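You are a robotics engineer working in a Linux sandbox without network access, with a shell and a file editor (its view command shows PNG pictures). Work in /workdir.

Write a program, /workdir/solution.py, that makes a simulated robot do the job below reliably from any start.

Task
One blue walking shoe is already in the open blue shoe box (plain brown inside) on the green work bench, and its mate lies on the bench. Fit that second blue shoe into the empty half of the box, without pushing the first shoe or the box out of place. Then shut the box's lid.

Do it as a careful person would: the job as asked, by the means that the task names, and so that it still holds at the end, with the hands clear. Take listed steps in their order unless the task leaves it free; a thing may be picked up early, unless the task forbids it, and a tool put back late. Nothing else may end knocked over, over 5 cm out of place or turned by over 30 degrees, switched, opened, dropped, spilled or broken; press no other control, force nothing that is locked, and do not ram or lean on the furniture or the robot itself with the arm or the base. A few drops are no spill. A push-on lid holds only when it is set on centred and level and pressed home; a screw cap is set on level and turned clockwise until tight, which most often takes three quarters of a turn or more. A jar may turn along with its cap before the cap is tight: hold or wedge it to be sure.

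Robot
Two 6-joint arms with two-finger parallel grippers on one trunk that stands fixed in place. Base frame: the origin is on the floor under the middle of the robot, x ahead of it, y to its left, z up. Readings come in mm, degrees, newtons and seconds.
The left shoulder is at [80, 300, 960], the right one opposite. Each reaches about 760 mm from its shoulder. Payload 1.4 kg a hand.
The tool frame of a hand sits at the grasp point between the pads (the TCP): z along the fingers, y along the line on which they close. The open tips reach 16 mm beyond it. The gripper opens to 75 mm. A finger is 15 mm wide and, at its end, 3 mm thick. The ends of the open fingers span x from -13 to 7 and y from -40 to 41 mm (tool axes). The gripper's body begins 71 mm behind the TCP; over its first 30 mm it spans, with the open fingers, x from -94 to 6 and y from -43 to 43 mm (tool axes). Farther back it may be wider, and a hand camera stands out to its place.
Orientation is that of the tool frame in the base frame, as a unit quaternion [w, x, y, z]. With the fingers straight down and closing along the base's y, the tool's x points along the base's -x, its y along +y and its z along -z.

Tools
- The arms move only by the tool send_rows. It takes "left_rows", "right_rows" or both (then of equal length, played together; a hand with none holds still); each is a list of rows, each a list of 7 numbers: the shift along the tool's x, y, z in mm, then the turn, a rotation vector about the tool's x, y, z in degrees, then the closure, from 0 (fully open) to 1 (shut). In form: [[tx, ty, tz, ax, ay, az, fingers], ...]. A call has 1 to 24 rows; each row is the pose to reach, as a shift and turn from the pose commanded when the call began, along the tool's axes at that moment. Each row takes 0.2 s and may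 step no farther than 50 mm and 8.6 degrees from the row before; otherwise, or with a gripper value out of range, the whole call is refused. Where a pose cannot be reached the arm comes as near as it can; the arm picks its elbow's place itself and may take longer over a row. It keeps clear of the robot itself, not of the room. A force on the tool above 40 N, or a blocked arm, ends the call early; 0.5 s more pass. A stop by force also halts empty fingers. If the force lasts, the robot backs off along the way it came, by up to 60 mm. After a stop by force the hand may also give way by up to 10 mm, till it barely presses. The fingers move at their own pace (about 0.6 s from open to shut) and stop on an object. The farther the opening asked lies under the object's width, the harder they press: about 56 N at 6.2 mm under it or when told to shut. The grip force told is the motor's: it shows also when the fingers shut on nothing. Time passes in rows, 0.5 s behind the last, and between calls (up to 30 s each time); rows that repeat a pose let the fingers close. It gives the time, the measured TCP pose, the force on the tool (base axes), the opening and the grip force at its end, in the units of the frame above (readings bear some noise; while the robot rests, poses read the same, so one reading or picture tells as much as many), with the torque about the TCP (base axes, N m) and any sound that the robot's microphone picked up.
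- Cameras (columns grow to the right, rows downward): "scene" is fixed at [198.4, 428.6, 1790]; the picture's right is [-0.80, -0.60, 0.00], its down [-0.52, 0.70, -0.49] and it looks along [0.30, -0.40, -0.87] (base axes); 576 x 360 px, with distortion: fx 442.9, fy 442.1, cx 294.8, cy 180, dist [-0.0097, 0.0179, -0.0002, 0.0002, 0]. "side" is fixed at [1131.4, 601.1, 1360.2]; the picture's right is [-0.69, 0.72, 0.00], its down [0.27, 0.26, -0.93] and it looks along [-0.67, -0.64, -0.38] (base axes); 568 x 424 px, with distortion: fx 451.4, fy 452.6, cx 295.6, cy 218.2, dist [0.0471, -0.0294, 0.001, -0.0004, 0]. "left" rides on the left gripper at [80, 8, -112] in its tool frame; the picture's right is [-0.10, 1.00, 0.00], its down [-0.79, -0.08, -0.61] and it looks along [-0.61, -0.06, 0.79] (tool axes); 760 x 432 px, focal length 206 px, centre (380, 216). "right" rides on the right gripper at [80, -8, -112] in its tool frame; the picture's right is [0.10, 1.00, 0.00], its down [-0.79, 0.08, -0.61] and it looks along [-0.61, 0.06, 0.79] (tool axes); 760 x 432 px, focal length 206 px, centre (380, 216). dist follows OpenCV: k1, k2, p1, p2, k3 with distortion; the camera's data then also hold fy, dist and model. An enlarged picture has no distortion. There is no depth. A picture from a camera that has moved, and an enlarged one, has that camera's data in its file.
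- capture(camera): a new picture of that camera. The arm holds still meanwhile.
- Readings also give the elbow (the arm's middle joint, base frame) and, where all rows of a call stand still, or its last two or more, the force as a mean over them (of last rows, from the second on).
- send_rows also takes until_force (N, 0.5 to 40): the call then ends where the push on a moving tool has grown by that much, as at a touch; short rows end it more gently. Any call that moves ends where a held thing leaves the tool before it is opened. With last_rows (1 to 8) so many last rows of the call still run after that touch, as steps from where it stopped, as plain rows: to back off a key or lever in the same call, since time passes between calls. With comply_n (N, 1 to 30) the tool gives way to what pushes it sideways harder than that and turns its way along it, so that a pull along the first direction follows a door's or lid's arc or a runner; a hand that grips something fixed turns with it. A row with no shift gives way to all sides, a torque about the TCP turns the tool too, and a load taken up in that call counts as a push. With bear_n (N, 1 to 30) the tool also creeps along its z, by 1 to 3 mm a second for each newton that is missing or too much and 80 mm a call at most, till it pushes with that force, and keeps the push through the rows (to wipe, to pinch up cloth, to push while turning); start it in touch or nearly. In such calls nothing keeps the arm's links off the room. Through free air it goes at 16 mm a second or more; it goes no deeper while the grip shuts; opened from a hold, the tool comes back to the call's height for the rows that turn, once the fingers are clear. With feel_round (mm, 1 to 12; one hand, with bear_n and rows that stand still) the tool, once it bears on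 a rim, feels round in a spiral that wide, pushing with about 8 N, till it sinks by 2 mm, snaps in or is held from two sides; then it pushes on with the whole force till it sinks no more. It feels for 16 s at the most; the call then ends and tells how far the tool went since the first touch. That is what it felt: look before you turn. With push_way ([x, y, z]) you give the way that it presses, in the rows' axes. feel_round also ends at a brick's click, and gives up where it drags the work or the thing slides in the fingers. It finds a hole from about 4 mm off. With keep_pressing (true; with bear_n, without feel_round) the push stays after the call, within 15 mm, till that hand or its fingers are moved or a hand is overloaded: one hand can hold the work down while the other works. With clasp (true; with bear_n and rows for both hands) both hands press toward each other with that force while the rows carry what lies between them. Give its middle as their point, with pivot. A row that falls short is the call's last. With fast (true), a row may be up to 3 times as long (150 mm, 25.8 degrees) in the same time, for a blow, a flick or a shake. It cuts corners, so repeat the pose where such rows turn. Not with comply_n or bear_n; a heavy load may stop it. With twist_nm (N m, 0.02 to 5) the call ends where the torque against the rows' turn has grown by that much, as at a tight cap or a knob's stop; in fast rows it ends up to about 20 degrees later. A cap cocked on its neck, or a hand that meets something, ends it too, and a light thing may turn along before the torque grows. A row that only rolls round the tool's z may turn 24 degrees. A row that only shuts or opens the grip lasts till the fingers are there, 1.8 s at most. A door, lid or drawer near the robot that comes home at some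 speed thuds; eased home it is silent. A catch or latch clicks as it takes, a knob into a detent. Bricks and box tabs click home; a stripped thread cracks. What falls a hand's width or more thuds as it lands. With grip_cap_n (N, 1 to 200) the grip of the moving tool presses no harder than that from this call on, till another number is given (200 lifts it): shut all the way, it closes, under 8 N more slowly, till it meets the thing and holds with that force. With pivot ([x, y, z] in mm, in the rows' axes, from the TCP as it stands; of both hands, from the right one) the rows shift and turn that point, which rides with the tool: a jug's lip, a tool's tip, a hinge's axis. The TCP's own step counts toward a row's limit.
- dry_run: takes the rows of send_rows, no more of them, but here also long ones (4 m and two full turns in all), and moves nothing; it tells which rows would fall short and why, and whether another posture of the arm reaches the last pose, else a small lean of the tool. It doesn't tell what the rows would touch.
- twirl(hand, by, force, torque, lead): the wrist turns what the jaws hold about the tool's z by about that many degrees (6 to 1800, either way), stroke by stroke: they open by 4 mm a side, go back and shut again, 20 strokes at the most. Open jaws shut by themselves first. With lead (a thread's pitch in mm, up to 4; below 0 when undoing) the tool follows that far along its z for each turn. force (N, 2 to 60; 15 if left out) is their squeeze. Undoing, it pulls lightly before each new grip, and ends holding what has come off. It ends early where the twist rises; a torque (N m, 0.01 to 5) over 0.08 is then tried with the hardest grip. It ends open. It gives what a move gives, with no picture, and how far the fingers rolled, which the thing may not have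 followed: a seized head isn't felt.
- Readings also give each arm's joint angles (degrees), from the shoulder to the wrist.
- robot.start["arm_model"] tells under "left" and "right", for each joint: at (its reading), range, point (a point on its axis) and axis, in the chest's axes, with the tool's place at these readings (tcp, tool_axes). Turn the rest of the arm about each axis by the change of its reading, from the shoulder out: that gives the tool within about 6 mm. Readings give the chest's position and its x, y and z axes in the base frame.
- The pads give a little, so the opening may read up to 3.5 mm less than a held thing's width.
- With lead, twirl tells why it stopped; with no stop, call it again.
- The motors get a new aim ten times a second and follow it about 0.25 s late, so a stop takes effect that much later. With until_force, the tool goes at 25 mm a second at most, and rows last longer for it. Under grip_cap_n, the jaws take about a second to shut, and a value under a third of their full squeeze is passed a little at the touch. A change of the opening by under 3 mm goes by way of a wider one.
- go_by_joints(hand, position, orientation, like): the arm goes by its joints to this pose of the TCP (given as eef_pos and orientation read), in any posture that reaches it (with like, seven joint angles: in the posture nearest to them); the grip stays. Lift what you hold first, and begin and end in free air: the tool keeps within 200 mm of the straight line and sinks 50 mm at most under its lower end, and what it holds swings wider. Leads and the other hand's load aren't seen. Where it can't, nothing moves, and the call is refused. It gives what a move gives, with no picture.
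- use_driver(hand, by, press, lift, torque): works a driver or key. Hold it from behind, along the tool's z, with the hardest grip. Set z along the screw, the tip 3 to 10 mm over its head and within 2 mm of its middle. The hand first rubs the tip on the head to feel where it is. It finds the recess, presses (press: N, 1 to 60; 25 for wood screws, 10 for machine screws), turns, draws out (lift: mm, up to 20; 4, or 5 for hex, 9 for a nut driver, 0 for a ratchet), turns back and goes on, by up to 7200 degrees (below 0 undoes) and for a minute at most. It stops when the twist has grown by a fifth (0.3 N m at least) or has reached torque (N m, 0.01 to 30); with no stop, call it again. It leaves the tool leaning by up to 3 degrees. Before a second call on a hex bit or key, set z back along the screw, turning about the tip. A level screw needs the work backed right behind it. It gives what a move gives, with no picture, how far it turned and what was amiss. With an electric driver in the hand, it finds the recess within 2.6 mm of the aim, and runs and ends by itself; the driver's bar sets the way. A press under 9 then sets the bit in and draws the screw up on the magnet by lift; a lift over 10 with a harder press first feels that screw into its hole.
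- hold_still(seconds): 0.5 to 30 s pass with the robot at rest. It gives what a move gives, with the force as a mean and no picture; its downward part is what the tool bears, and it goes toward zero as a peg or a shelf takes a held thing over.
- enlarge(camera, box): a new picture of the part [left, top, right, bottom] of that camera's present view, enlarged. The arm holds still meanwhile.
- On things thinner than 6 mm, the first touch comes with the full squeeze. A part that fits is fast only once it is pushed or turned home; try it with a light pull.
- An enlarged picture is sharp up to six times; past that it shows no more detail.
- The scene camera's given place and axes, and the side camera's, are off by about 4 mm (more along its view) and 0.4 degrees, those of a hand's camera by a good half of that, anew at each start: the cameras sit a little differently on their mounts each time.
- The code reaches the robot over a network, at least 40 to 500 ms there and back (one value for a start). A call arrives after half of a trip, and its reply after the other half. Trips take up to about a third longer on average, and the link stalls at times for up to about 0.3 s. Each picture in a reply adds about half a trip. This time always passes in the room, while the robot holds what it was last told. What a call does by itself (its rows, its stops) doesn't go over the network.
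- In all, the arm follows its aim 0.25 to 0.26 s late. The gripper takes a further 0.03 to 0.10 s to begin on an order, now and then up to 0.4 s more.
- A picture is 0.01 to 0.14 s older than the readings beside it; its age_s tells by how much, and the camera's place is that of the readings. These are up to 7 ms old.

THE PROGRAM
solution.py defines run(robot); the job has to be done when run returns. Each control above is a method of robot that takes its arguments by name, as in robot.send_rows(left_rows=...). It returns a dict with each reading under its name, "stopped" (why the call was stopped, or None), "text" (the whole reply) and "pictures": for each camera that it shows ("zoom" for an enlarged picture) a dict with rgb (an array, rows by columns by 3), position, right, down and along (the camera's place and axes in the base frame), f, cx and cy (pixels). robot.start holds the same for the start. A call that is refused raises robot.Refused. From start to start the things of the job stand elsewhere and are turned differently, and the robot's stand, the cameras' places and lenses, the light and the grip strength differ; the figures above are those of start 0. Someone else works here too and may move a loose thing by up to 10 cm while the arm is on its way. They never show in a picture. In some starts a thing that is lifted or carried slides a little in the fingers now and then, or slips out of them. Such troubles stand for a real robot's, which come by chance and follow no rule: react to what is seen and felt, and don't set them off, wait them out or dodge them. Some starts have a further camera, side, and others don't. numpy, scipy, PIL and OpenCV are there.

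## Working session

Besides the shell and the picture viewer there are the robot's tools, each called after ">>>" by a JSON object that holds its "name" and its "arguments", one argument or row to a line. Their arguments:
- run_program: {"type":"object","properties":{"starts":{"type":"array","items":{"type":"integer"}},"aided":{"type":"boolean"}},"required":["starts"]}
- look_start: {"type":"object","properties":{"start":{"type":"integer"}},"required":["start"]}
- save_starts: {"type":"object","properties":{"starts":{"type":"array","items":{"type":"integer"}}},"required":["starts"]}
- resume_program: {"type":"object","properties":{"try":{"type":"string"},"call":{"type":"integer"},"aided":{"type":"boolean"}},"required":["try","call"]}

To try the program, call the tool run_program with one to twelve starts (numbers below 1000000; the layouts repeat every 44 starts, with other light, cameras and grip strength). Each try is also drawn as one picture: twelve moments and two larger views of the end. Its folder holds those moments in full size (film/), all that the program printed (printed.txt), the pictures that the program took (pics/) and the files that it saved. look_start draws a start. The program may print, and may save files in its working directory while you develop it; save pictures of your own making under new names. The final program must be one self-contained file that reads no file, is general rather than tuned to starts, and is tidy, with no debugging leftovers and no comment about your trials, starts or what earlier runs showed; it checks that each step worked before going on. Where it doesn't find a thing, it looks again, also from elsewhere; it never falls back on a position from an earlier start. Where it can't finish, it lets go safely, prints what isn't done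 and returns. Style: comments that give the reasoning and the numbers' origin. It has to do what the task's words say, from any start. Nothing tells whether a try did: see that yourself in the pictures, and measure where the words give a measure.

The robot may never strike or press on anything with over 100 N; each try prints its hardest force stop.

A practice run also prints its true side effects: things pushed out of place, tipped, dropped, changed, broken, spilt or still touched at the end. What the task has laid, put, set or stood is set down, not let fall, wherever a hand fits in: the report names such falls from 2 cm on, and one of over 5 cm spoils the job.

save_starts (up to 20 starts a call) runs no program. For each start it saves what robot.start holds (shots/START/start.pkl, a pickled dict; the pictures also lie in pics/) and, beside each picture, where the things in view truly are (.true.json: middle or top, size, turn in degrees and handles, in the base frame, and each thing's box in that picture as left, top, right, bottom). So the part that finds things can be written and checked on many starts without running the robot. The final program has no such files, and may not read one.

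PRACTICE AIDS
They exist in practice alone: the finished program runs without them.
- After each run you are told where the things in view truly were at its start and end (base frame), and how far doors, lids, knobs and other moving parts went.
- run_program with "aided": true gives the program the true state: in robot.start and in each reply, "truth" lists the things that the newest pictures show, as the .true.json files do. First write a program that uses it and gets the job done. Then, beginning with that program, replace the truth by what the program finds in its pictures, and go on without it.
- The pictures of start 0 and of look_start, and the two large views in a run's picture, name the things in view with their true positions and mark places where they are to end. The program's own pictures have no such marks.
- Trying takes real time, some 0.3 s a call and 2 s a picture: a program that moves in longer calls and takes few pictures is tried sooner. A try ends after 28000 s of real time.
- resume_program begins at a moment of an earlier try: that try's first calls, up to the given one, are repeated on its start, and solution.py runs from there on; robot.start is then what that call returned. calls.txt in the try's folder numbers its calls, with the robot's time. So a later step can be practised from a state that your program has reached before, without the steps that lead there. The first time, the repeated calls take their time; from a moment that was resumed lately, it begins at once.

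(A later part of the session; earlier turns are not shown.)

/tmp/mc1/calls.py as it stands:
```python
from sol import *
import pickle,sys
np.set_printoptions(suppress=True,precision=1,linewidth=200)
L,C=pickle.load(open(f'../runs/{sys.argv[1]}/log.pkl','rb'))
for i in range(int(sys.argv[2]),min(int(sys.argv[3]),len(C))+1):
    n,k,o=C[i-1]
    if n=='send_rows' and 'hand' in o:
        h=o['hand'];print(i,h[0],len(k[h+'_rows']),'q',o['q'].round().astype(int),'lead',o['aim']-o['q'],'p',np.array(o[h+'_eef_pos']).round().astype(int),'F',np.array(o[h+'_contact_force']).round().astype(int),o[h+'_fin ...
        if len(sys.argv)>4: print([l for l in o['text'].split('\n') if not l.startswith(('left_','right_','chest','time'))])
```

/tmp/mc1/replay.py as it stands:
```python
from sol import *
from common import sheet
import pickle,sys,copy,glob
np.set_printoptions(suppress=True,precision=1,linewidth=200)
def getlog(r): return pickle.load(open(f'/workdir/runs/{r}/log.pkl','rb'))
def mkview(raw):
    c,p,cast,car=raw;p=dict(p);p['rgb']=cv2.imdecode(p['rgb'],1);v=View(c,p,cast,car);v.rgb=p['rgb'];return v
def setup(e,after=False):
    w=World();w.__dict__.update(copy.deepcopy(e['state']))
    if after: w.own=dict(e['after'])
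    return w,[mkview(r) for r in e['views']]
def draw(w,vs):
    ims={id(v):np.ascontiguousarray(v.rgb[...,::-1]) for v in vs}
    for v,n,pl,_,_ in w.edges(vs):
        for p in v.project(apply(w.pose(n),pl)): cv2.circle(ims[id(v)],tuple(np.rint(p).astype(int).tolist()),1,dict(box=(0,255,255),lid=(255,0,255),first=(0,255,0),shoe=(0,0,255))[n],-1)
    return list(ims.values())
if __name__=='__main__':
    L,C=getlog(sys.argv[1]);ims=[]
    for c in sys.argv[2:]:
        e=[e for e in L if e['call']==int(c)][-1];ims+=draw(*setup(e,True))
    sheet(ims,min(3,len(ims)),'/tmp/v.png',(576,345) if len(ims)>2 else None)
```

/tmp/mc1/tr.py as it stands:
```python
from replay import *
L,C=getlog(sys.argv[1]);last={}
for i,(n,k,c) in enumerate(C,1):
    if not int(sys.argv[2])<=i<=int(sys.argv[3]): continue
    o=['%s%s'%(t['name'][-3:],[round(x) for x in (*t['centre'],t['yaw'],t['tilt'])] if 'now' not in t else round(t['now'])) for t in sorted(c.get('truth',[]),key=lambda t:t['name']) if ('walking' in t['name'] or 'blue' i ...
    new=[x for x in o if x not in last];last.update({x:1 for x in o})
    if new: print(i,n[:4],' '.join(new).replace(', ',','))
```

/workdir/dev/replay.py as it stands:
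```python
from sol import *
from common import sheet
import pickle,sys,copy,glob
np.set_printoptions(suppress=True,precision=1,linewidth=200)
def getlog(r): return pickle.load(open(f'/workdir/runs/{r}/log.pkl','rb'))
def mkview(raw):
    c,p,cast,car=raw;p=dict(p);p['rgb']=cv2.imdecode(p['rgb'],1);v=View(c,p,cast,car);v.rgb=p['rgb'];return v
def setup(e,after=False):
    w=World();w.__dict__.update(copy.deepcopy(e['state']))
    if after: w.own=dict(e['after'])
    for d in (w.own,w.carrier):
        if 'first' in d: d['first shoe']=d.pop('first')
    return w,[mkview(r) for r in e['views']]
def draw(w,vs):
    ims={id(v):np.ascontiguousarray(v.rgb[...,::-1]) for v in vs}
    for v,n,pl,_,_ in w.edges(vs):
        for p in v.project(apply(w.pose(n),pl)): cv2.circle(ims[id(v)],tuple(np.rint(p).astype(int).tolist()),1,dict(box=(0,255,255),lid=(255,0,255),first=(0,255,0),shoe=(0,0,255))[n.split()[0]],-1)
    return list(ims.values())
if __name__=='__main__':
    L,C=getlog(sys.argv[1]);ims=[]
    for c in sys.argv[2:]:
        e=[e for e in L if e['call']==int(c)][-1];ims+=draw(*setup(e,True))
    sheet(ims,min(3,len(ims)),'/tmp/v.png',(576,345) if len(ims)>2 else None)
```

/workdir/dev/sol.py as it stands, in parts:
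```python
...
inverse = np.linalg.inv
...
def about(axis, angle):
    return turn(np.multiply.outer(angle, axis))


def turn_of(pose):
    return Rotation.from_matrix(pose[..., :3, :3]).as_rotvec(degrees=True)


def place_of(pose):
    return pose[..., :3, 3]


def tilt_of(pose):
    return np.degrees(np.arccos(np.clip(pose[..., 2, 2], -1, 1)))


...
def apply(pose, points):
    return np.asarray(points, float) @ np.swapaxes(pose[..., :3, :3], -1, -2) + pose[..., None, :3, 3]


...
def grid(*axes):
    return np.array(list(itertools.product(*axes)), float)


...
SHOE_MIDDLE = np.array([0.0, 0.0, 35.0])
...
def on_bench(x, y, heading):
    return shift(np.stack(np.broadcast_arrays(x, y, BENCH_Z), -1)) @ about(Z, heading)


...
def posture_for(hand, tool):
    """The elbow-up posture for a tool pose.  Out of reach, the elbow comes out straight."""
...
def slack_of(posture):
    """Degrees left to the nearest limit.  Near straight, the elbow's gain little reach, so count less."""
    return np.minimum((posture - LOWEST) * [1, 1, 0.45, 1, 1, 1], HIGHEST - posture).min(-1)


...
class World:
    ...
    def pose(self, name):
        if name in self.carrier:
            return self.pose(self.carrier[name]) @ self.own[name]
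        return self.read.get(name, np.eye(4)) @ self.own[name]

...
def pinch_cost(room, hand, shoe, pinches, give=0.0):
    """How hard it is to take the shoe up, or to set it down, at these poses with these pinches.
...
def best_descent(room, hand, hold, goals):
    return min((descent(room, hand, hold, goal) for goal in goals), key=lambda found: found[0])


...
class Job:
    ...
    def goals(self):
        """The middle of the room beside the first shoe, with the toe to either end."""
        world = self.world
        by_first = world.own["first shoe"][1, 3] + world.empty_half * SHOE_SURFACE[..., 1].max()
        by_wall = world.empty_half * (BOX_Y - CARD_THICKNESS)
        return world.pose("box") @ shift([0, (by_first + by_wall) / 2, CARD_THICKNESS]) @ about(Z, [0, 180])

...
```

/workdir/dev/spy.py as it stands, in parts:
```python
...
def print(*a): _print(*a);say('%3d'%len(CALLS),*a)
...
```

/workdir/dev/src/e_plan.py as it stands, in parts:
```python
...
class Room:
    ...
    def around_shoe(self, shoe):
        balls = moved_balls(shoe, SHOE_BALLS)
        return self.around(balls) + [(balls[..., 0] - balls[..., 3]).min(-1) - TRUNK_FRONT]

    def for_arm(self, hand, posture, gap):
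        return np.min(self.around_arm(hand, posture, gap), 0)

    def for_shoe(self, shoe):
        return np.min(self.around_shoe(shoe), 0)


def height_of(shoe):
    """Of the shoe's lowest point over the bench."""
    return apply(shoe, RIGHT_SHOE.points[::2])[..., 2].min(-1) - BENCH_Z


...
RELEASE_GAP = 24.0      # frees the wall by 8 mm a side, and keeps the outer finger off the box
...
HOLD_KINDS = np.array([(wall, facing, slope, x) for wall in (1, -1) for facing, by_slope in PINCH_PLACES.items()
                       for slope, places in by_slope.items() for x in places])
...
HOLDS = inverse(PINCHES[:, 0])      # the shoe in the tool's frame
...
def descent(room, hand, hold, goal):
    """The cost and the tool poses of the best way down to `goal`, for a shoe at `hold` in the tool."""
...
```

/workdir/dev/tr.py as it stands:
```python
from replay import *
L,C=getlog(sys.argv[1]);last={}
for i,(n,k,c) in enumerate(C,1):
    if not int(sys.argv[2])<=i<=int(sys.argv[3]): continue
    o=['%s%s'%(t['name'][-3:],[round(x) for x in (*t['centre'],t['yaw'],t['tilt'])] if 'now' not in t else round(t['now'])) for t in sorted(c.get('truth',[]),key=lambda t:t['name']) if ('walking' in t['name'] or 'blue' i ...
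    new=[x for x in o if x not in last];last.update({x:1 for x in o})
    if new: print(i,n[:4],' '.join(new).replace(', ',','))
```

View /tmp/v.png

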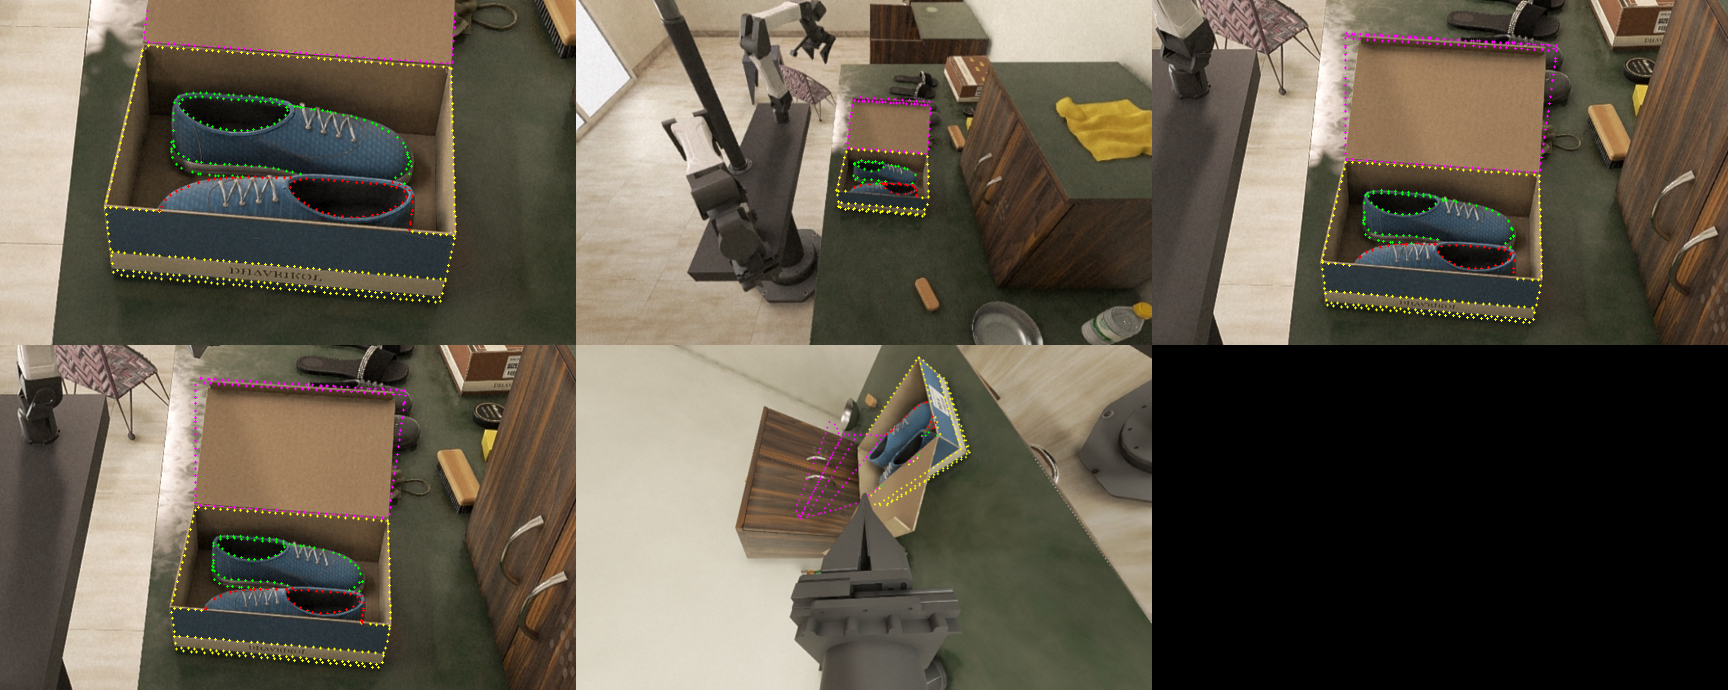

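```bash
cd /workdir/dev; export OMP_NUM_THREADS=1 OPENBLAS_NUM_THREADS=1; cat ../runs/029_start886/dbg.txt; python tr.py 029_start886 1 180
```

```text
  3 look box[8.3 5.1 0.2] lid+2 sc.bo=0.75/188
  6 look box[5.9 6.2 0.3] lid+1 shoe[-3.7  4.1  0.   0.3  0. ] sc.sh=0.75/319
 13 look box[7.  4.7 0.1] lid-6 shoe[-1.4 -2.2  0.   0.7  0. ] sc.bo=0.81/394 sc.sh=0.73/329
route 3.1 left [-1,0,45,-66,22] None 731
route 3.6 left [-1,0,45,-66,22] None 836
 19 look box[3.  0.3 0.5] lid-6 shoe[0.4 0.7 0.  0.1 0. ] sc.sh=0.74/287 le.bo=0.85/133 le.sh=0.72/110
 25 look box[2.6 0.2 1.3] lid-6 shoe[ 2.8  7.2  0.  -0.6  0. ] sc.sh=0.71/245 le.bo=0.85/102 le.sh=0.76/121
 40 look box[ 2.4 -1.  -0.3] lid-6 shoe[ 0.6 -2.9  5.8  1.2  1. ] sc.sh=0.72/215 le.bo=0.91/86 le.sh=0.78/116
 40 Looking again: the arm cannot set the shoe down there with this hold.
 44 look box[ 2.  -1.3 -0.7] lid-6 shoe[-1.8 -3.8  7.5  1.  -0.3] sc.sh=0.74/220 le.bo=0.85/49 le.sh=0.77/118
 56 look box[3.1 2.5 0. ] lid-6 shoe[-1.7 -1.5  0.   0.6  0. ] sc.bo=0.75/191 sc.sh=0.76/312
route 3.9 right [-1,0,45,-66,7.0] (array([605.,  10.]), 0) 735
route inf left [1,0,0,-78,7.0] None 836
 62 look sc.sh=0.08/305 ri.bo=0.54/140 ri.sh=0.40/100
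 65 look sc.sh=0.76/315
 65 Looking again: the shoe is no longer where it was.
 69 look sc.bo=0.73/189 sc.sh=0.74/315
route 5.0 right [1,0,45,-66,22] (array([580.,  40.]), 20) 724
route inf left [1,0,0,-78,7.0] None 907
 75 look box[ 1.2 -2.3 -0.8] lid+2 shoe[  0.2 -13.    0.    0.6   0. ] sc.sh=0.75/256 ri.bo=0.57/123 ri.sh=0.66/120
 80 look box[ 2.5 -0.1  0.4] lid+2 shoe[ 0.  -0.7  0.  -0.5  0. ] sc.sh=0.72/231 ri.bo=0.75/122 ri.sh=0.71/118
 95 look box[ 1.8 -1.9 -0.5] lid+2 shoe[-1.6 -8.   5.   0.2  0.6] sc.sh=0.66/233 ri.bo=0.73/124 ri.sh=0.66/109
 99 look box[1.  2.4 0.7] lid+0 shoe[-4.3  1.6  8.3 -0.5  0.2] sc.bo=0.93/47 sc.sh=0.72/244 ri.bo=0.39/221 ri.sh=0.66/112
110 look box[3.6 2.  0.2] lid+1 shoe[-0.7 -0.1  0.   0.1  0. ] sc.bo=0.73/188 sc.sh=0.73/317
route 3.1 left [-1,0,35,-52,7.0] None 731
route inf left [1,0,0,-78,7.0] None 912
116 look box[ 2.8  0.6 -0.3] lid+2 shoe[-2.7 -0.5  0.   0.7  0. ] sc.sh=0.73/256 le.bo=0.48/193 le.sh=0.77/125
123 look box[ 6.6  3.8 -1. ] lid+2 shoe[-5.   2.5  0.   1.4  0. ] sc.sh=0.68/205 le.bo=0.48/179 le.sh=0.80/132
132 look box[0.9 3.1 0.1] lid+1 shoe[-4.6 -1.   6.5  0.3  0.4] sc.bo=0.92/65 sc.sh=0.59/183 le.bo=0.51/174 le.sh=0.74/129
137 look box[3.  6.7 0.2] lid+2 shoe[ 1.2  3.   3.2 -0.2  0.6] sc.bo=0.67/136 sc.sh=0.87/95 le.bo=0.65/59 le.sh=0.78/115
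137 Looking again: the arm cannot set the shoe down there with this hold.
145 look box[-1.   5.1  0.4] lid+1 shoe[  8.   -8.3 -21.   13.5 -45. ] sc.bo=0.75/320 sc.sh=0.32/300
148 look sc.bo=0.80/121 sc.sh=0.35/180
151 look sc.bo=0.83/121 sc.sh=0.74/190
153 look sc.bo=0.75/188 sc.sh=0.79/127
156 look sc.bo=0.71/177 sc.sh=0.79/118
162 look box[3.3 3.6 0.1] lid+1 shoe[ 1.1  1.8 -0.6  0.2 -1.2] sc.bo=0.71/178 sc.sh=0.80/118 le.bo=0.49/41
# 167 ['heard: thud']
171 look box[ 3.7  4.1 -0.2] lid-1 shoe[ 1.1  2.5 -0.6  0.5 -1.2] sc.bo=0.82/205
174 look box[ 3.3  8.  -0.2] lid-0 shoe[-2.4  4.2 -0.6  0.5 -1.2] sc.bo=0.83/252
177 look sc.bo=0.83/251
177 Done: both shoes are in the box, and its lid is shut.
cpu 125 calls 177
1 capt box[569,368,833,125,0] lid143 hoe[675,-19,819,5,0] hoe[523,340,823,125,0]
2 hold hoe[524,340,823,125,0]
5 hold lid144
7 send lid150
30 send hoe[675,-19,819,6,0]
33 send hoe[672,-21,820,9,2]
34 send hoe[655,-20,829,9,7]
35 send hoe[656,-24,849,9,8]
36 send hoe[664,-28,857,8,7]
37 send hoe[667,-28,870,7,6]
41 send hoe[643,-45,875,0,1]
45 send hoe[654,-58,843,-1,2]
46 send hoe[653,-53,821,-1,1]
49 send hoe[654,-53,819,-1,0]
59 send hoe[676,-30,819,-1,0]
60 hold hoe[707,0,819,5,0]
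87 send hoe[707,-1,826,-3,11]
88 send hoe[694,2,831,-1,14]
89 send hoe[678,7,835,0,15]
90 send hoe[684,10,858,0,16]
91 send hoe[696,11,877,-1,16]
92 send hoe[697,10,870,0,15]
93 hold hoe[697,10,869,0,15]
96 send hoe[585,40,868,19,1]
97 hold hoe[584,40,867,19,1]
100 send hoe[574,44,833,20,2]
101 send hoe[573,43,821,20,1]
102 send hoe[573,44,821,20,1]
103 send hoe[573,44,820,20,1]
104 send hoe[573,44,819,20,0]
127 send hoe[571,43,823,22,5]
128 send hoe[560,51,858,22,10]
129 send hoe[567,45,874,22,8]
133 send hoe[592,258,979,1,28]
134 send hoe[604,412,949,-51,32]
138 send box[599,367,833,122,0] hoe[632,408,919,-52,35] hoe[552,342,823,122,0]
139 send hoe[632,413,840,-60,45]
165 send lid127
166 send lid81
167 send lid0
```

View /workdir/runs/029_start886/film.png

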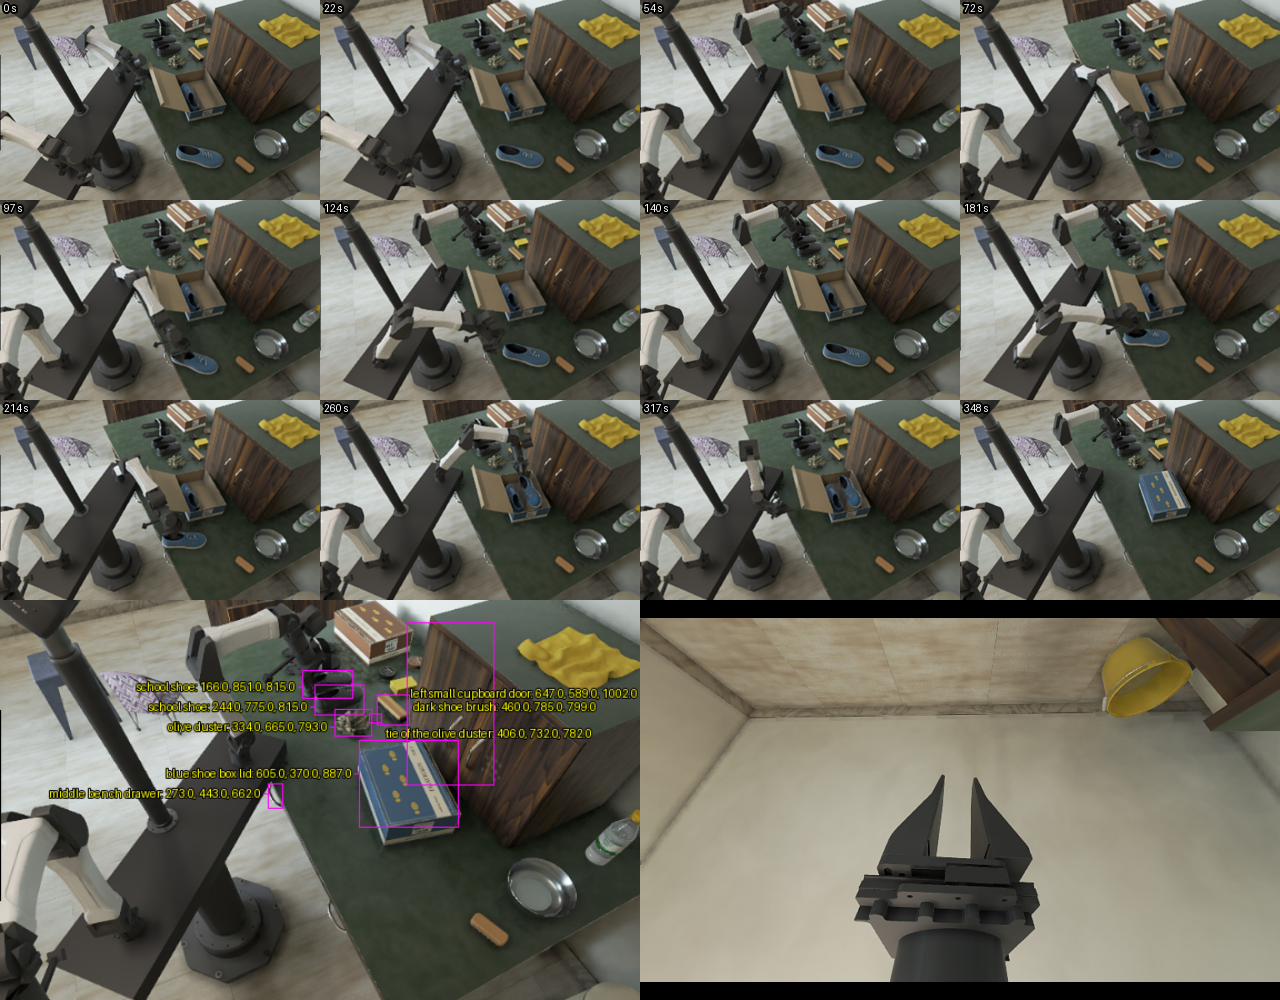

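```bash
cd /workdir/dev; export OMP_NUM_THREADS=1 OPENBLAS_NUM_THREADS=1; sed -n '/^PINCH_GAP/,/^# Ways down into the box/p' src/e_plan.py; python calls.py 029_start886 124 145; cat > x21.py <<'E'
from replay import *
L,C=getlog('029_start886')
for c in (40,132,137):
    e=[e for e in L if e['call']==c][-1];w,vs=setup(e,True)
    j=Job.__new__(Job);j.world=w;j.taken_from=on_bench(573,44,20)
    room=j.room();print(c,'shoe gap',room.for_shoe(w.pose('shoe')),room.around_shoe(w.pose('shoe')),'h',height_of(w.pose('shoe')))
    print(' hand err',place_of(w.own['left']),turn_of(w.own['left']),'hold',place_of(inverse(w.own['shoe'])))
    k=[i for i,h in enumerate(HOLD_KINDS) if list(h)==([-1,0,35,-52] if c>40 else [-1,0,45,-66])][0]
    E=w.own['shoe']@inverse(HOLDS[k]);print(' vs plan',place_of(E),turn_of(E))
    for nm,hold in (('plan',HOLDS[k]),('real',j.hold())):
        for g in j.goals():
            cost,t=descent(room,'left',hold,g)
            print('  ',nm,round(cost,2),None if t is None else (slack_of(posture_for('left',t)),room.for_shoe(t@hold),room.for_arm('left',posture_for('left',t),RELEASE_GAP),[round(tilt_of(x)) for x in t@hold]))
E
python x21.py
```

```text
PINCH_GAP = 42.0        # open so far, the inner finger goes down the middle of the 46 mm opening
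RELEASE_GAP = 24.0      # frees the wall by 8 mm a side, and keeps the outer finger off the box
PINCH_HEIGHT = 46.0     # 20 mm under the collar's edge, so that the shoe may slide and still be held
WALL_OUT = 29.0         # there the wall stands so far from the shoe's middle
ABOVE_PINCH = 60.0      # from here the fingertips clear the collar by 12 mm
WALL_LEAN = 7.0         # the collar's wall leans in by this much where the pads meet it


def wall_pinch(wall, facing, slope, x, lean):
    """The tool, in the shoe's frame, with the collar's left (1) or right (-1) wall between its pads.

    The hand's camera is toward the heel (facing 0) or the toe (180), and the hand slopes that way.
    It leans over the opening by `lean`; leaning far, it moves out to keep off the other wall.
    """
    on_wall = shift([x, WALL_OUT * wall - 1, PINCH_HEIGHT]) @ about(X, lean * wall)
    return on_wall @ shift(np.clip(lean - 16, 0, 8) * wall * Y) @ about(Z, facing) @ about(Y, 180 - slope)


# The x of the pinch, by facing and slope.  A finger is a wedge of 47 degrees, and between its edges there
# is just this much play in the 95 mm from the collar's heel to its tongue; with a slope under 0, none.
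PINCH_PLACES = {0: {0: [-78], 15: [-72, -58], 25: [-72, -52], 35: [-72, -52], 45: [-66, -48], 52: [-54]},
                180: {0: [-38], 15: [-58, -38], 25: [-58, -38], 35: [-60, -43], 43: [-62, -50], 50: [-63]}}
HOLD_KINDS = np.array([(wall, facing, slope, x) for wall in (1, -1) for facing, by_slope in PINCH_PLACES.items()
                       for slope, places in by_slope.items() for x in places])
# The shoe rocks into line as the pads close, so each hold can be taken with several leans.  A hand that
# leans more than the wall reaches farther; one that leans outward can take a shoe that lies on its side.
LEANS, LEAN_DRAWBACKS = (WALL_LEAN, 22, 35, -25), np.array([0, 0.6, 4, 4])
PINCHES = np.array([[wall_pinch(*kind, lean) for lean in LEANS] for kind in HOLD_KINDS])
HOLDS = inverse(PINCHES[:, 0])      # the shoe in the tool's frame


def above(shoe, pinch):
    """Where the tool waits before it comes down over the collar, in the plane of its pads."""
    across = pinch[..., :3, 1]
    upward = Z - across * across[..., 2:]
    return shoe @ shift(ABOVE_PINCH * upward / upward[..., 2:]) @ pinch


def outward_axis(hand, tool):
    """Turned about this level axis through its TCP, the tool reaches farther: the wrist nears the shoulder."""
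    axis = np.cross(place_of(tool) - arm_base(hand), Z)
    return axis / length(axis)[..., None]


def pinch_cost(room, hand, shoe, pinches, give=0.0):
    """How hard it is to take the shoe up, or to set it down, at these poses with these pinches.

    Over the collar, where the arm reaches less far, the tool is turned outward by `give`.
    """
    waiting = above(shoe, pinches)
    waiting = turned_in_place(waiting, give * outward_axis(hand, waiting))
    return np.maximum(pose_cost(room, hand, shoe @ pinches, PINCH_GAP), pose_cost(room, hand, waiting, PINCH_GAP))


# Ways down into the box: the shoe's roll, then its place along the box and its lean at the bottom,
124 l 1 q [-35  48  59  45  23 -53] lead [ 0.1 -1.1  0.4 -0.3 -0.1 -0. ] p [531   5 896] F [ 6 -5  0] 41.6 
125 l 7 q [-36  51  65  36  23 -53] lead [-0.   0.6  0.6 -0.3 -0.2 -0.3] p [537  -4 852] F [ 3 -2  2] 41.6 
126 l 2 q [-36  52  66  35  23 -53] lead [-0.   1.1 -0.3  0.3 -0.2 -0.5] p [532  -2 835] F [0 1 3] 41.6 
127 l 5 q [-36  52  66  34  23 -54] lead [ 0.2  0.8 -0.   0.9  0.1 -0. ] p [533  -7 834] F [-5  5  0] 5.5 
128 l 7 q [-36  52  56  49  23 -54] lead [ 0.2 -1.1 -0.6 -0.5  0.6  0.3] p [523   2 871] F [ 0  1 -3] 5.5 
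129 l 3 q [-36  52  54  49  23 -54] lead [ 0.2 -2.7  1.3 -2.4  1.   0.5] p [531  -3 888] F [ 5 -5 -3] 5.5 
134 l 17 q [ 22  41  54  68 -35  77] lead [ 0.1 -0.3 -0.1 -2.3 -1.6  0.3] p [549 435 970] F [-10  -6  -6] 4.4 
138 l 10 q [ 23  40  70  46 -41  79] lead [-0.3  1.5  2.   1.5  4.1 -1. ] p [575 434 927] F [2 3 5] 4.4 
139 l 5 q [ 23  40  72  47 -37  78] lead [-0.2  0.8 -0.2  0.4  0.5 -0.3] p [560 437 903] F [-4 -2 -1] 24.2 
140 l 7 q [ 23  40  59  60 -37  78] lead [-0.2  0.3 -0.3  0.3  0.4 -0.2] p [559 437 958] F [-7 -4 -2] 24.2 
141 l 1 q [ 23  40  59  61 -37  78] lead [-0.1 -0.1 -0.1 -0.2  0.2  0. ] p [559 436 959] F [4 2 1] 24.2 
142 l 18 q [ 55 -11 101  65   0   0] lead [ 0.4 -0.7  0.8  0.2  0.1 -0.2] p [ 220  526 1045] F [2 2 1] 24.2 
40 shoe gap -27.671423717459675 [np.float64(-27.671423717459675), np.float64(373.9213273247507), np.float64(182.36545496046384), np.float64(162.699078663189), np.float64(224.52032773601456), np.float64(373.9213273247507)] h 48.886479325226674
 hand err [-0.1  4.   9.2] [-1.1  0.6 -0.2] hold [-56.9 -27.   52.3]
 vs plan [11.2 -1.6 -1.8] [-9.5  1.8  4.4]
   plan inf None
   plan 1.45 (array([16.1, 16.5, 16.7, 16.9, 16.9, 16.8, 16.6, 16.3, 15.9]), array([36.6, 31.4, 20.8, 10.4,  8.7,  9.2,  9.7, 10.2, 10.8]), array([30.4, 28.1, 25.8, 23.4, 21.1, 18.8, 16.5, 14.2,  8.4]), [16, 15, 13, 12, 10, 9, 8, 6, 5])
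   real inf None
   real inf (array([ 9.1,  9.7, 10.2, 10.5, 10.6, 10.6, 10.5, 10.2,  9.8]), array([29.9, 30. , 20.3, 10.7,  1.9,  2.3,  2.7,  3.2,  3.8]), array([15.2, 13.1, 11. ,  8.9,  6.8,  4.8,  2.7,  0.7, -2. ]), [25, 23, 22, 21, 19, 18, 17, 15, 14])
132 shoe gap 77.22530434948372 [np.float64(82.58466794434014), np.float64(281.5813293648861), np.float64(77.22530434948372), np.float64(84.36212669073174), np.float64(117.97312999574926), np.float64(281.5813293648861)] h 54.39538065457759
 hand err [-4.2  0.1  7.6] [-1.6  0.2 -0.4] hold [-48.7 -29.   44.6]
 vs plan [ 2.1 -1.4 -2.7] [-7.  -0.4  3.6]
   plan inf None
   plan 1.32 (array([13.4, 13.9, 14.2, 14.4, 14.5, 14.5, 14.4, 14.1, 13.7]), array([36.5, 31.3, 20.7, 10.6,  8.7,  9.2,  9.7, 10.2, 10.8]), array([43.4, 39.3, 35.3, 31.3, 27.4, 23.4, 19.5, 15.5,  9.8]), [16, 15, 13, 12, 11, 9, 8, 6, 5])
   real inf None
   real 2.76 (array([11.4, 11.9, 12.3, 12.5, 12.6, 12.5, 12.4, 12. , 11.5]), array([34.2, 34.2, 22.8, 14.2,  5.4,  5.5,  5.7,  6. ,  6.4]), array([38. , 34.2, 30.3, 26.4, 22.6, 18.8, 15. , 11.2,  7.4]), [25, 23, 22, 21, 19, 18, 16, 15, 14])
137 shoe gap 14.50436415315487 [np.float64(26.778490129989905), np.float64(364.0966646608819), np.float64(14.50436415315487), np.float64(135.99427245602337), np.float64(55.49160832199426), np.float64(345.2197971560372)] h 98.0342623362809
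 hand err [4.  1.5 6.6] [ 1.   1.8 -1.9] hold [-48.3 -27.7  48.8]
 vs plan [ 4.9 -1.5 -1. ] [-9.8 19.6  6.4]
   plan inf None
   plan 1.22 (array([12.7, 13.1, 13.5, 13.7, 13.8, 13.8, 13.6, 13.3, 12.9]), array([37. , 31.6, 21.2, 11. ,  9.2,  9.7, 10.2, 10.7, 11.3]), array([43.9, 39.8, 35.8, 31.8, 27.9, 23.9, 20. , 15.9, 10.2]), [16, 15, 13, 12, 11, 9, 8, 6, 5])
   real inf None
   real inf (array([5.1, 6.2, 7.1, 7.8, 8.3, 8.6, 8.7, 8.7, 8.4]), array([33. , 27.5, 15.5,  6.3,  5.5,  5.9,  6.4,  6.9,  7.4]), array([10.9,  8.5,  6.1,  3.8,  1.5, -0.8, -3.4, -6.6, -9.8]), [17, 16, 15, 14, 13, 12, 11, 10, 9])
```

```bash
cd /workdir/dev; cat src/b_shapes.py src/c_arm.py; cat sim.py
```

```text
# ---------------------------------------------------------------------------------------------
# The things.  Their sizes were measured in enlarged pictures.
# ---------------------------------------------------------------------------------------------

BENCH_Z = 780.0

# Box frame: origin under its middle, x along it, the hinge on the +y side.
BOX_X, BOX_Y, BOX_H = 156.0, 111.0, 106.0       # half length, half width, height
CARD_THICKNESS = 4.0
BAND = (8.0, 38.0)                              # heights of the cream band round the blue walls
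HINGE_H = 112.0                                 # of the shut lid's upper face
LID_DEPTH = 212.0                               # from the hinge to the fold of its tuck-in flap
FLAP_INSET, FLAP_DEPTH = 6.5, 28.0              # the flap is narrower than the lid by the inset a side
LID_BAND = (148.0, 192.0)                       # the lid's cream band, from the hinge
LID_OPEN = 150.0                                # where the hinge ends
LID_UPRIGHT = 100.0                             # the fold's friction holds the lid from 70 to 110
LID_TIPPED = 52.0                               # well past that, so its own weight takes it home
LID_SHUT = 3.5                                  # half the angle at which it would stand on its flap

# Shoe frame: origin under its middle, toe to +x.  Rings from the sole up to the collar's inner
# edge, each as x, half width and z at nine stations from the toe to the heel.
SHOE_RINGS = np.array([
    [[125, 113, 79, 36, -9, -53, -91, -116, -125],
     [0, 27, 42, 42.5, 35, 33.5, 34, 23, 0], [6.5, 4, 1.5, 1.5, 2, 1.5, 1, 1, 1]],
    [[125, 113, 79, 36, -9, -54, -91, -117, -125],
     [0, 27, 42, 43, 35, 33, 33.5, 22.5, 0], [16.5, 14, 11.5, 11.5, 12, 11.5, 11, 10.5, 10.5]],
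    [[122, 110, 78, 36, -8, -53, -90, -114, -122],
     [0, 24.5, 39, 39.5, 32, 30.5, 31, 21, 0], [22, 20, 17.5, 17.5, 18, 17.5, 17, 16.5, 16]],
    [[103, 91, 63, 23, -19, -59, -92, -115, -122],
     [0, 20, 33.5, 37, 31.5, 30.5, 30.5, 19, 0], [45, 44.5, 42.5, 39.5, 36, 34, 35, 36, 36.5]],
    [[54, 46, 26, -2, -35, -66, -94, -114, -121],
     [0, 12, 23, 29, 30.5, 31, 28, 17.5, 0], [58.5, 56.5, 54.5, 54.5, 52, 51, 54, 57, 57.5]],
    [[-1, -5, -16, -31, -50, -72, -94, -112, -119],
     [0, 9.5, 17.5, 23, 26, 25.5, 21.5, 12.5, 0], [78, 77.5, 73.5, 69.5, 66.5, 67, 71, 76, 78]],
    [[-5, -9, -18, -33, -50, -71, -92, -108, -114],
     [0, 8.5, 15, 20, 22.5, 22, 18, 10, 0], [76, 74.5, 70.5, 66, 63.5, 64, 68.5, 74, 76.5]],
]).transpose(0, 2, 1)
SHOE_BEND = [0.7, 1.9, 4.3, 2.7, -2.6]          # the middle line's y: a polynomial in x / 125 ...
SHOE_LEAN = 0.036                               # ... plus so much of z
SHOE_MIDDLE = np.array([0.0, 0.0, 35.0])
RING_POINTS = 32

# A shoe in the box's frame: in the middle of either half, with its toe to either end.
IN_BOX = np.array([shift([0, half * (BOX_Y - CARD_THICKNESS) / 2, CARD_THICKNESS]) @ about(Z, heading)
                   for half in (1, -1) for heading in (0, 180)])

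UNKNOWN, BLUE, WHITE, DARK, CARD = range(5)     # what a face looks like


def on_bench(x, y, heading):
    return shift(np.stack(np.broadcast_arrays(x, y, BENCH_Z), -1)) @ about(Z, heading)


def stood_up(pose):
    return on_bench(*place_of(pose)[:2], heading_of(pose))


def lid_frame(box, angle):
    """Origin in the hinge's middle; the lid lies along -y, and z points out of its blue face."""
    return box @ shift([0, BOX_Y, HINGE_H]) @ about(-X, angle)


class Mesh:
    """Triangles with a look for either side, and their edges with the faces that meet there."""

    def __init__(self, points, quads, fronts, backs):
        self.points = np.asarray(points, float)
        self.faces = np.asarray(quads)[:, [[0, 1, 2], [0, 2, 3]]].reshape(-1, 3)
        self.front, self.back = np.repeat(fronts, 2), np.repeat(backs, 2)
        beside = {}
        for index, face in enumerate(self.faces):
            for edge in itertools.combinations(sorted(face), 2):
                beside.setdefault(edge, []).append(index)
        self.edges = np.array(list(beside))
        self.beside = np.array([(faces[0], faces[-1]) for faces in beside.values()])

    @classmethod
    def of_panels(cls, panels):
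        corners, fronts, backs = zip(*panels)
        points, index = np.unique(np.reshape(corners, (-1, 3)), axis=0, return_inverse=True)
        return cls(points, index.reshape(-1, 4), fronts, backs)


def shoe_surface():
    """The right shoe as rings of points, from the bottom up."""
    closed = np.concatenate([SHOE_RINGS, (SHOE_RINGS * [1, -1, 1])[:, -2::-1]], axis=1)
    stations = np.linspace(0, 1, closed.shape[1])
    rings = CubicSpline(stations, closed, axis=1, bc_type="periodic")(np.arange(RING_POINTS) / RING_POINTS)
    upper = CubicSpline(np.arange(4), rings[2:6])(np.linspace(0, 3, 8))
    rings = np.concatenate([rings[:2], upper, rings[6:]])
    rings[..., 1] += np.polyval(SHOE_BEND, rings[..., 0] / 125) + SHOE_LEAN * rings[..., 2]
    return rings


def shoe_mesh(rings):
    """White up to the third ring, blue above it and dark inside."""
    n = RING_POINTS
    sole = [(i, n - 1 - i, n - 2 - i, i + 1) for i in range(n // 2 - 1)]
    sides = [(j + i, j + (i + 1) % n, j + n + (i + 1) % n, j + n + i)
             for j in range(0, n * (len(rings) - 1), n) for i in range(n)]
    fronts = [WHITE] * (len(sole) + 2 * n) + [BLUE] * (len(sides) - 2 * n)
    return Mesh(rings.reshape(-1, 3), sole + sides, fronts, [DARK] * len(fronts))


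def box_mesh():
    corners = [(-BOX_X, -BOX_Y), (BOX_X, -BOX_Y), (BOX_X, BOX_Y), (-BOX_X, BOX_Y)]
    heights = (0, *BAND, BOX_H)
    panels = [([(*corner, 0) for corner in corners[::-1]], BLUE, CARD)]
    for a, b in zip(corners, corners[1:] + corners[:1]):
        for low, high, look in zip(heights, heights[1:], (BLUE, WHITE, BLUE)):
            panels.append(([(*a, low), (*b, low), (*b, high), (*a, high)], look, CARD))
    return Mesh.of_panels(panels)


def lid_mesh():
    x, y = BOX_X - FLAP_INSET, -LID_DEPTH
    panels = [([(-x, y, -FLAP_DEPTH), (x, y, -FLAP_DEPTH), (x, y, 0), (-x, y, 0)], CARD, CARD)]
    depths = (0, *LID_BAND, LID_DEPTH)
    for near, far, look in zip(depths, depths[1:], (BLUE, WHITE, BLUE)):
        panels.append(([(-BOX_X, -far, 0), (BOX_X, -far, 0), (BOX_X, -near, 0), (-BOX_X, -near, 0)], look, CARD))
    return Mesh.of_panels(panels)


SHOE_SURFACE = shoe_surface()
RIGHT_SHOE = shoe_mesh(SHOE_SURFACE)
LEFT_SHOE = shoe_mesh(SHOE_SURFACE[:, ::-1] * [1, -1, 1])
BOX, LID = box_mesh(), lid_mesh()

# For clearances, things at rest are blocks (low corner, high corner) and moving ones are balls.
WALL_BLOCKS = [((-BOX_X, -BOX_Y, 0), (BOX_X, CARD_THICKNESS - BOX_Y, BOX_H)),
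               ((-BOX_X, BOX_Y - CARD_THICKNESS, 0), (BOX_X, BOX_Y, BOX_H)),
               ((-BOX_X, -BOX_Y, 0), (CARD_THICKNESS - BOX_X, BOX_Y, BOX_H)),
               ((BOX_X - CARD_THICKNESS, -BOX_Y, 0), (BOX_X, BOX_Y, BOX_H))]
LID_BLOCKS = [((-BOX_X, -LID_DEPTH, -2), (BOX_X, 0, 2)),
              ((-BOX_X, -LID_DEPTH, -FLAP_DEPTH), (BOX_X, FLAP_INSET - LID_DEPTH, 0))]
SHOE_BLOCKS = [((-125, -35, 0), (5, 33, 78)), ((0, -44, 0), (125, 44, 40)), ((0, -30, 0), (80, 30, 66))]
SHOE_BALLS = np.concatenate([
    np.c_[SHOE_SURFACE[1, :, :2] * [0.93, 0.8], np.full((RING_POINTS, 2), 9.0)],
    [(-95, 0, 48, 30), (-60, 0, 36, 33), (-15, 0, 42, 35), (25, 0, 35, 35), (60, 0, 29, 29), (95, 3, 25, 24)]])


# ---------------------------------------------------------------------------------------------
# The arms.  Lengths and ranges are those of robot.start["arm_model"].  A posture is six angles,
# counted alike for both arms: swing, shoulder, elbow, wrist pitch, wrist yaw and roll.
# ---------------------------------------------------------------------------------------------

SIDE = {"left": 1, "right": -1}
OTHER = {"left": "right", "right": "left"}
SHOULDER_OUT, UPPER_ARM, FOREARM, WRIST = 20.0, 264.0, 252.2, 74.0
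ELBOW_STRAIGHT = 13.76      # the forearm is cranked, so the elbow reads this when the arm is straight
WRIST_TO_TCP = np.array([44.0, 0.0, 166.3])
# The elbow stops 14 degrees short of straight, where small steps would need large swings.
LOWEST = np.array([-120, -70, ELBOW_STRAIGHT + 14, -88, -88, -118])
HIGHEST = np.array([120, 118, 175, 88, 88, 118])
# Roughly how far the hand travels for a degree of each joint.
MM_PER_DEGREE = np.array([8.0, 8.0, 6.5, 4.5, 3.5, 2.5])
FULL_GAP = 75.0

# Balls (x, y, z, radius) that cover the hand, in the tool frame, after the gripper's given sizes and its
# outline in pictures.  A finger is a wedge that widens toward -x; its y counts outward from its pad.
FINGER_BALLS = np.array([(x, y, z, radius) for z, y, radius, xs in (
    (13, 1.5, 3.5, (-8, 1)), (2, 3, 5, (-13, -1)), (-12, 5, 6.5, (-24, -12, -1)),
    (-27, 8, 9, (-37, -20, -4)), (-45, 12, 12, (-52, -30, -6)), (-60, 13, 13, (-80, -56, -32, -6))) for x in xs])
BODY_BALLS = np.array([(x, y, -68, 13) for x in (-81, -56, -32, -6) for y in (-30, 30)]
                      + [(-84, 0, -88, 18), (-8, 0, -68, 15)]
                      + [(-44, 0, z, 31) for z in (-95, -120, -145, -175)]
                      + [(x, 0, -120, 8) for x in range(-4, 70, 14)])       # the camera's stalk
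FINGERS = 2 * len(FINGER_BALLS)         # an arm's balls begin with so many for the fingers,
HAND = FINGERS + len(BODY_BALLS) + 1    # and with so many for the whole hand and its camera
FOOT_BALLS = np.array([(0, 0, -60, 42), (15, 0, 0, 48)])        # about arm_base
TRUNK_FRONT = 170.0
TRUNK_BLOCKS = [((-100, -430, 0), (TRUNK_FRONT, 430, 875)), ((-65, -30, 0), (0, 30, 2000))]     # beam and mast


def arm_base(hand):
    return np.array([60.0, 300.0 * SIDE[hand], 960.0])


def arm_frames(hand, posture):
    """Poses of the shoulder, the elbow, the wrist's pitch and yaw joints, and the tool."""
    swing, lift, bend, pitch, yaw, roll = np.moveaxis(np.asarray(posture, float), -1, 0)
    shoulder = shift(arm_base(hand)) @ about(Z, swing) @ shift(SHOULDER_OUT * X) @ about(Y, lift)
    elbow = shoulder @ shift(UPPER_ARM * Z) @ about(Y, bend - ELBOW_STRAIGHT)
    wrist = elbow @ shift(FOREARM * Z) @ about(Y, pitch + ELBOW_STRAIGHT)
    palm = wrist @ shift(WRIST * Z)
    return shoulder, elbow, wrist, palm, palm @ about(-X, yaw) @ about(Z, roll) @ shift(WRIST_TO_TCP)


def tool_of(hand, posture):
    return arm_frames(hand, posture)[-1]


def posture_for(hand, tool):
    """The elbow-up posture for a tool pose.  Out of reach, the elbow comes out straight."""
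    axes = tool[..., :3, :3]
    x, y, z = np.moveaxis(place_of(tool) - axes @ WRIST_TO_TCP - arm_base(hand), -1, 0)
    swing = np.arctan2(y, x)
    axes = about(-Z, np.degrees(swing))[..., :3, :3] @ axes
    yaw = np.arcsin(np.clip(axes[..., 1, 2], -1, 1))
    roll = np.arctan2(axes[..., 1, 0], axes[..., 1, 1])
    slope = np.arctan2(axes[..., 0, 2], axes[..., 2, 2]) % (2 * np.pi)
    out, up = np.hypot(x, y) - SHOULDER_OUT - WRIST * np.sin(slope), z - WRIST * np.cos(slope)
    cosine = (out ** 2 + up ** 2 - UPPER_ARM ** 2 - FOREARM ** 2) / (2 * UPPER_ARM * FOREARM)
    bend = np.arccos(np.clip(cosine, -1, 1))
    lift = np.arctan2(out, up) - np.arctan2(FOREARM * np.sin(bend), UPPER_ARM + FOREARM * np.cos(bend))
    bend = bend + np.radians(ELBOW_STRAIGHT)
    return np.degrees(np.stack([swing, lift, bend, slope - lift - bend, yaw, roll], -1))


def slack_of(posture):
    """Degrees left to the nearest limit.  Near straight, the elbow's gain little reach, so count less."""
    return np.minimum((posture - LOWEST) * [1, 1, 0.45, 1, 1, 1], HIGHEST - posture).min(-1)


def travel(first, last):
    return length((last - first) * MM_PER_DEGREE)


def moved_balls(pose, balls):
    centres = apply(pose, balls[:, :3])
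    return np.concatenate([centres, np.broadcast_to(balls[:, 3:], centres.shape[:-1] + (1,))], -1)


def hand_balls(hand, gap):
    finger = FINGER_BALLS + [0, gap / 2, 0, 0]
    fingers = np.stack([finger, finger * [1, -1, 1, 1]], 1).reshape(-1, 4)
    return np.concatenate([fingers, BODY_BALLS, [(90, 8 * SIDE[hand], -119, 17)]])


def arm_balls(hand, posture, gap):
    """Balls that cover a whole arm, in the base frame."""
    shoulder, elbow, _, palm, tool = arm_frames(hand, posture)
    upper_arm = np.array([(0, 0, 110, 34), (0, 0, 180, 34), (0, 0, UPPER_ARM, 50)])
    forearm = np.array([(-45, 0, 45, 42), (-35, 0, 105, 30), (-23, 0, 155, 30), (-11, 0, 205, 32),
                        (0, 0, FOREARM, 44)])
    yaw_motor = np.array([(-60.0, 0, -4, 41)])
    return np.concatenate([moved_balls(tool, hand_balls(hand, gap)), moved_balls(palm, yaw_motor),
                           moved_balls(elbow, forearm), moved_balls(shoulder, upper_arm)], -2)


"""Kinematic dry test of the whole job with perfect vision."""
import sol
from sol import *
from common import *
from t_find import mkworld
import sys,time
np.set_printoptions(suppress=True,precision=0,linewidth=200)
EASED=WayFinder.eased
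def kind_of(p):
    k,l=np.argwhere(np.abs(PINCHES-p).max((2,3))<1e-6)[0];return str(HOLD_KINDS[k].astype(int).tolist()+[LEANS[l]]).replace(' ','')
class R:
    class Refused(Exception): pass
def sim(d,b,l,g,edge,verbose=False):
    r=R();r.start=d;J=Job(r);w=J.world;w.own['box']=on_bench(*b);w.lid_angle=l;w.own['first shoe']=shift([3,53,4]);w.own['shoe']=on_bench(*g);ev=[];top=[0]
    def send(hand,aims):
        J.arms.aims[hand]=w.postures[hand]=aims[-1];w.read[hand]=tool_of(hand,aims[-1]);w.gaps[hand]=max(J.arms.gaps[hand],4.5)
        if J.holder: top[0]=max(top[0],height_of(tool_of(hand,aims)@J.hold()).max())
        if verbose and len(aims)>9: print(hand,len(aims),*aims[::max(1,len(aims)//4)])
    J.arms.send=send;J.arms.rest=lambda *a:None
    J.look=lambda *a,**k:{('scene',n):np.ones(50) for n in MESHES}
    J.eyes.whole=lambda c:[None];J.eyes.close_ups=lambda *a:[None]
    P=grid(*BENCH_CELLS,[0]);w.map_bench=lambda v:0;w.inside=np.minimum((P-edge[0])@edge[1]-15,P[:,1]+600).reshape(len(BENCH_CELLS[0]),-1);w.bare=1.*(w.inside>0)
    w.find_lid=lambda *a:J.look()
    for n in('take','put_on_bench','put_in_box','push_lid'):
        def f(*a,n=n,o=getattr(J,n)): ev.append(a[0].hand[0]+kind_of(a[0].pinch) if n=='take' else n[7:]);return o(*a)
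        setattr(J,n,f)
    def eased(f,way,m):
        o=EASED(f,way,m);fine=spaced(o,travel(o[:-1],o[1:]),5);G=f.gaps(fine);n=len(G)
        if J.holder: G=G[:-2]
        E=f.at_ends[:len(G)];far=travel(fine[:,None],f.ends).min(1)>90
        G=G[1:];k=(n-3)//2+1
        if J.holder: G=np.delete(G,k-1,0)
        if m<30 or (far.any() and G[:,far].min()<22): ev.append('{m%d %s%.0f@%d}'%(m,'L' if J.holder else '',G[:,far].min(initial=99),G[:,far].min(1,initial=99).argmin()))
        return o
    WayFinder.eased=eased
    sol.print=lambda s:ev.append('!'+s[18:]);sol.ROUNDS=5;t=time.time()
    try: J.persist(J.box_the_shoe);J.persist(J.shut_the_lid);ev.append('OK')
    except Trouble as e: ev.append('FAIL '+str(e))
    return ' '.join(ev)+' top %.0f %.0fs'%(top[0],time.time()-t)
def edge_of(s,b,g):
    dr=([t for f in glob.glob(f'/workdir/shots/{s}/pics/*.true.json') for t in json.load(open(f))['things'] if 'drawer' in t['name']]+[dict(handles=[[min(b[0]-200,g[0]-110),0,0]],axis=[-1,0,0])])[0]
    return np.array(dr['handles'][0]),-np.array(dr['axis'])
if __name__=='__main__':
  for s in (list(map(int,sys.argv[1:])) or starts()):
    d,th=load(s); b,l,g=parse(th);print(s,sim(d,b,l,g,edge_of(s,b,g),len(sys.argv)==2),flush=True)
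```

```bash
cd /workdir/dev; export OMP_NUM_THREADS=1 OPENBLAS_NUM_THREADS=1; cat > x22.py <<'E'
from replay import *
import time
L,C=getlog('029_start886')
for c in (40,132,137):
    e=[e for e in L if e['call']==c][-1];w,vs=setup(e,True)
    j=Job.__new__(Job);j.world=w;j.taken_from=on_bench(573,44,20) if c>40 else on_bench(675,-19,5)
    room=j.room();print(c)
    for nm,goals in (('box',j.goals()),('bench',j.taken_from[None])):
      for p in (0,6,-6,12,-12):
        t0=time.time();cost,t=best_descent(room,'left',j.hold(),goals@about(Y,p));hold=j.hold()
        print('  ',nm,p,round(cost,2),'%.2fs'%(time.time()-t0),None if t is None else (slack_of(posture_for('left',t)).min().round(),room.for_shoe(t@hold).min().round(),room.for_arm('left',posture_for('left',t),RELEASE_GAP).min().round(),round(tilt_of(t[-1]@hold)),(apply(t[-1]@hold,[SHOE_MIDDLE])[0,2]-35-goals[0,2,3]).round()))
spots = on_bench(*grid(np.arange(380, 720, 25), np.arange(-200, 101, 30), np.arange(0, 360, 20)).T)
print(np.sort(pinch_cost(room,'left',spots,inverse(j.hold())))[:5])
E
python x22.py | sed 's/np.float[0-9]*//g'
```

```text
40
   box 0 inf 0.02s None
   box 6 inf 0.02s None
   box -6 inf 0.02s None
   box 12 inf 0.02s None
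   box -12 inf 0.02s None
   bench 0 0.63 0.02s ((12.0), (33.0), (11.0), 0, (-1.0))
   bench 6 0.62 0.02s ((7.0), (16.0), (19.0), 6, (8.0))
   bench -6 0.39 0.02s ((15.0), (26.0), (12.0), 6, (12.0))
   bench 12 1.27 0.01s ((4.0), (25.0), (19.0), 9, (13.0))
   bench -12 1.78 0.02s ((20.0), (28.0), (4.0), 12, (24.0))
132
   box 0 2.76 0.02s ((11.0), (5.0), (7.0), 14, (9.0))
   box 6 2.67 0.02s ((9.0), (3.0), (17.0), 19, (17.0))
   box -6 2.54 0.02s ((12.0), (7.0), (6.0), 16, (19.0))
   box 12 3.58 0.02s ((5.0), (3.0), (17.0), 22, (25.0))
   box -12 2.65 0.02s ((13.0), (8.0), (5.0), 19, (30.0))
   bench 0 2.3 0.02s ((20.0), (77.0), (3.0), 0, (-1.0))
   bench 6 0.1 0.02s ((15.0), (77.0), (15.0), 6, (8.0))
   bench -6 0.31 0.02s ((23.0), (78.0), (13.0), 6, (12.0))
   bench 12 0.13 0.02s ((12.0), (71.0), (42.0), 12, (19.0))
   bench -12 0.01 0.02s ((26.0), (78.0), (17.0), 12, (24.0))
137
   box 0 inf 0.02s None
   box 6 5.48 0.02s ((13.0), (2.0), (2.0), 14, (13.0))
   box -6 inf 0.02s None
   box 12 4.25 0.02s ((8.0), (0.0), (15.0), 22, (25.0))
   box -12 inf 0.02s None
   bench 0 inf 0.02s ((29.0), (77.0), (-1.0), 0, (-1.0))
   bench 6 0.01 0.02s ((25.0), (77.0), (17.0), 6, (8.0))
   bench -6 inf 0.02s ((31.0), (79.0), (-9.0), 6, (12.0))
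   bench 12 0.0 0.02s ((20.0), (73.0), (22.0), 12, (19.0))
   bench -12 inf 0.02s ((33.0), (80.0), (-17.0), 12, (24.0))
[inf inf inf inf inf]
```

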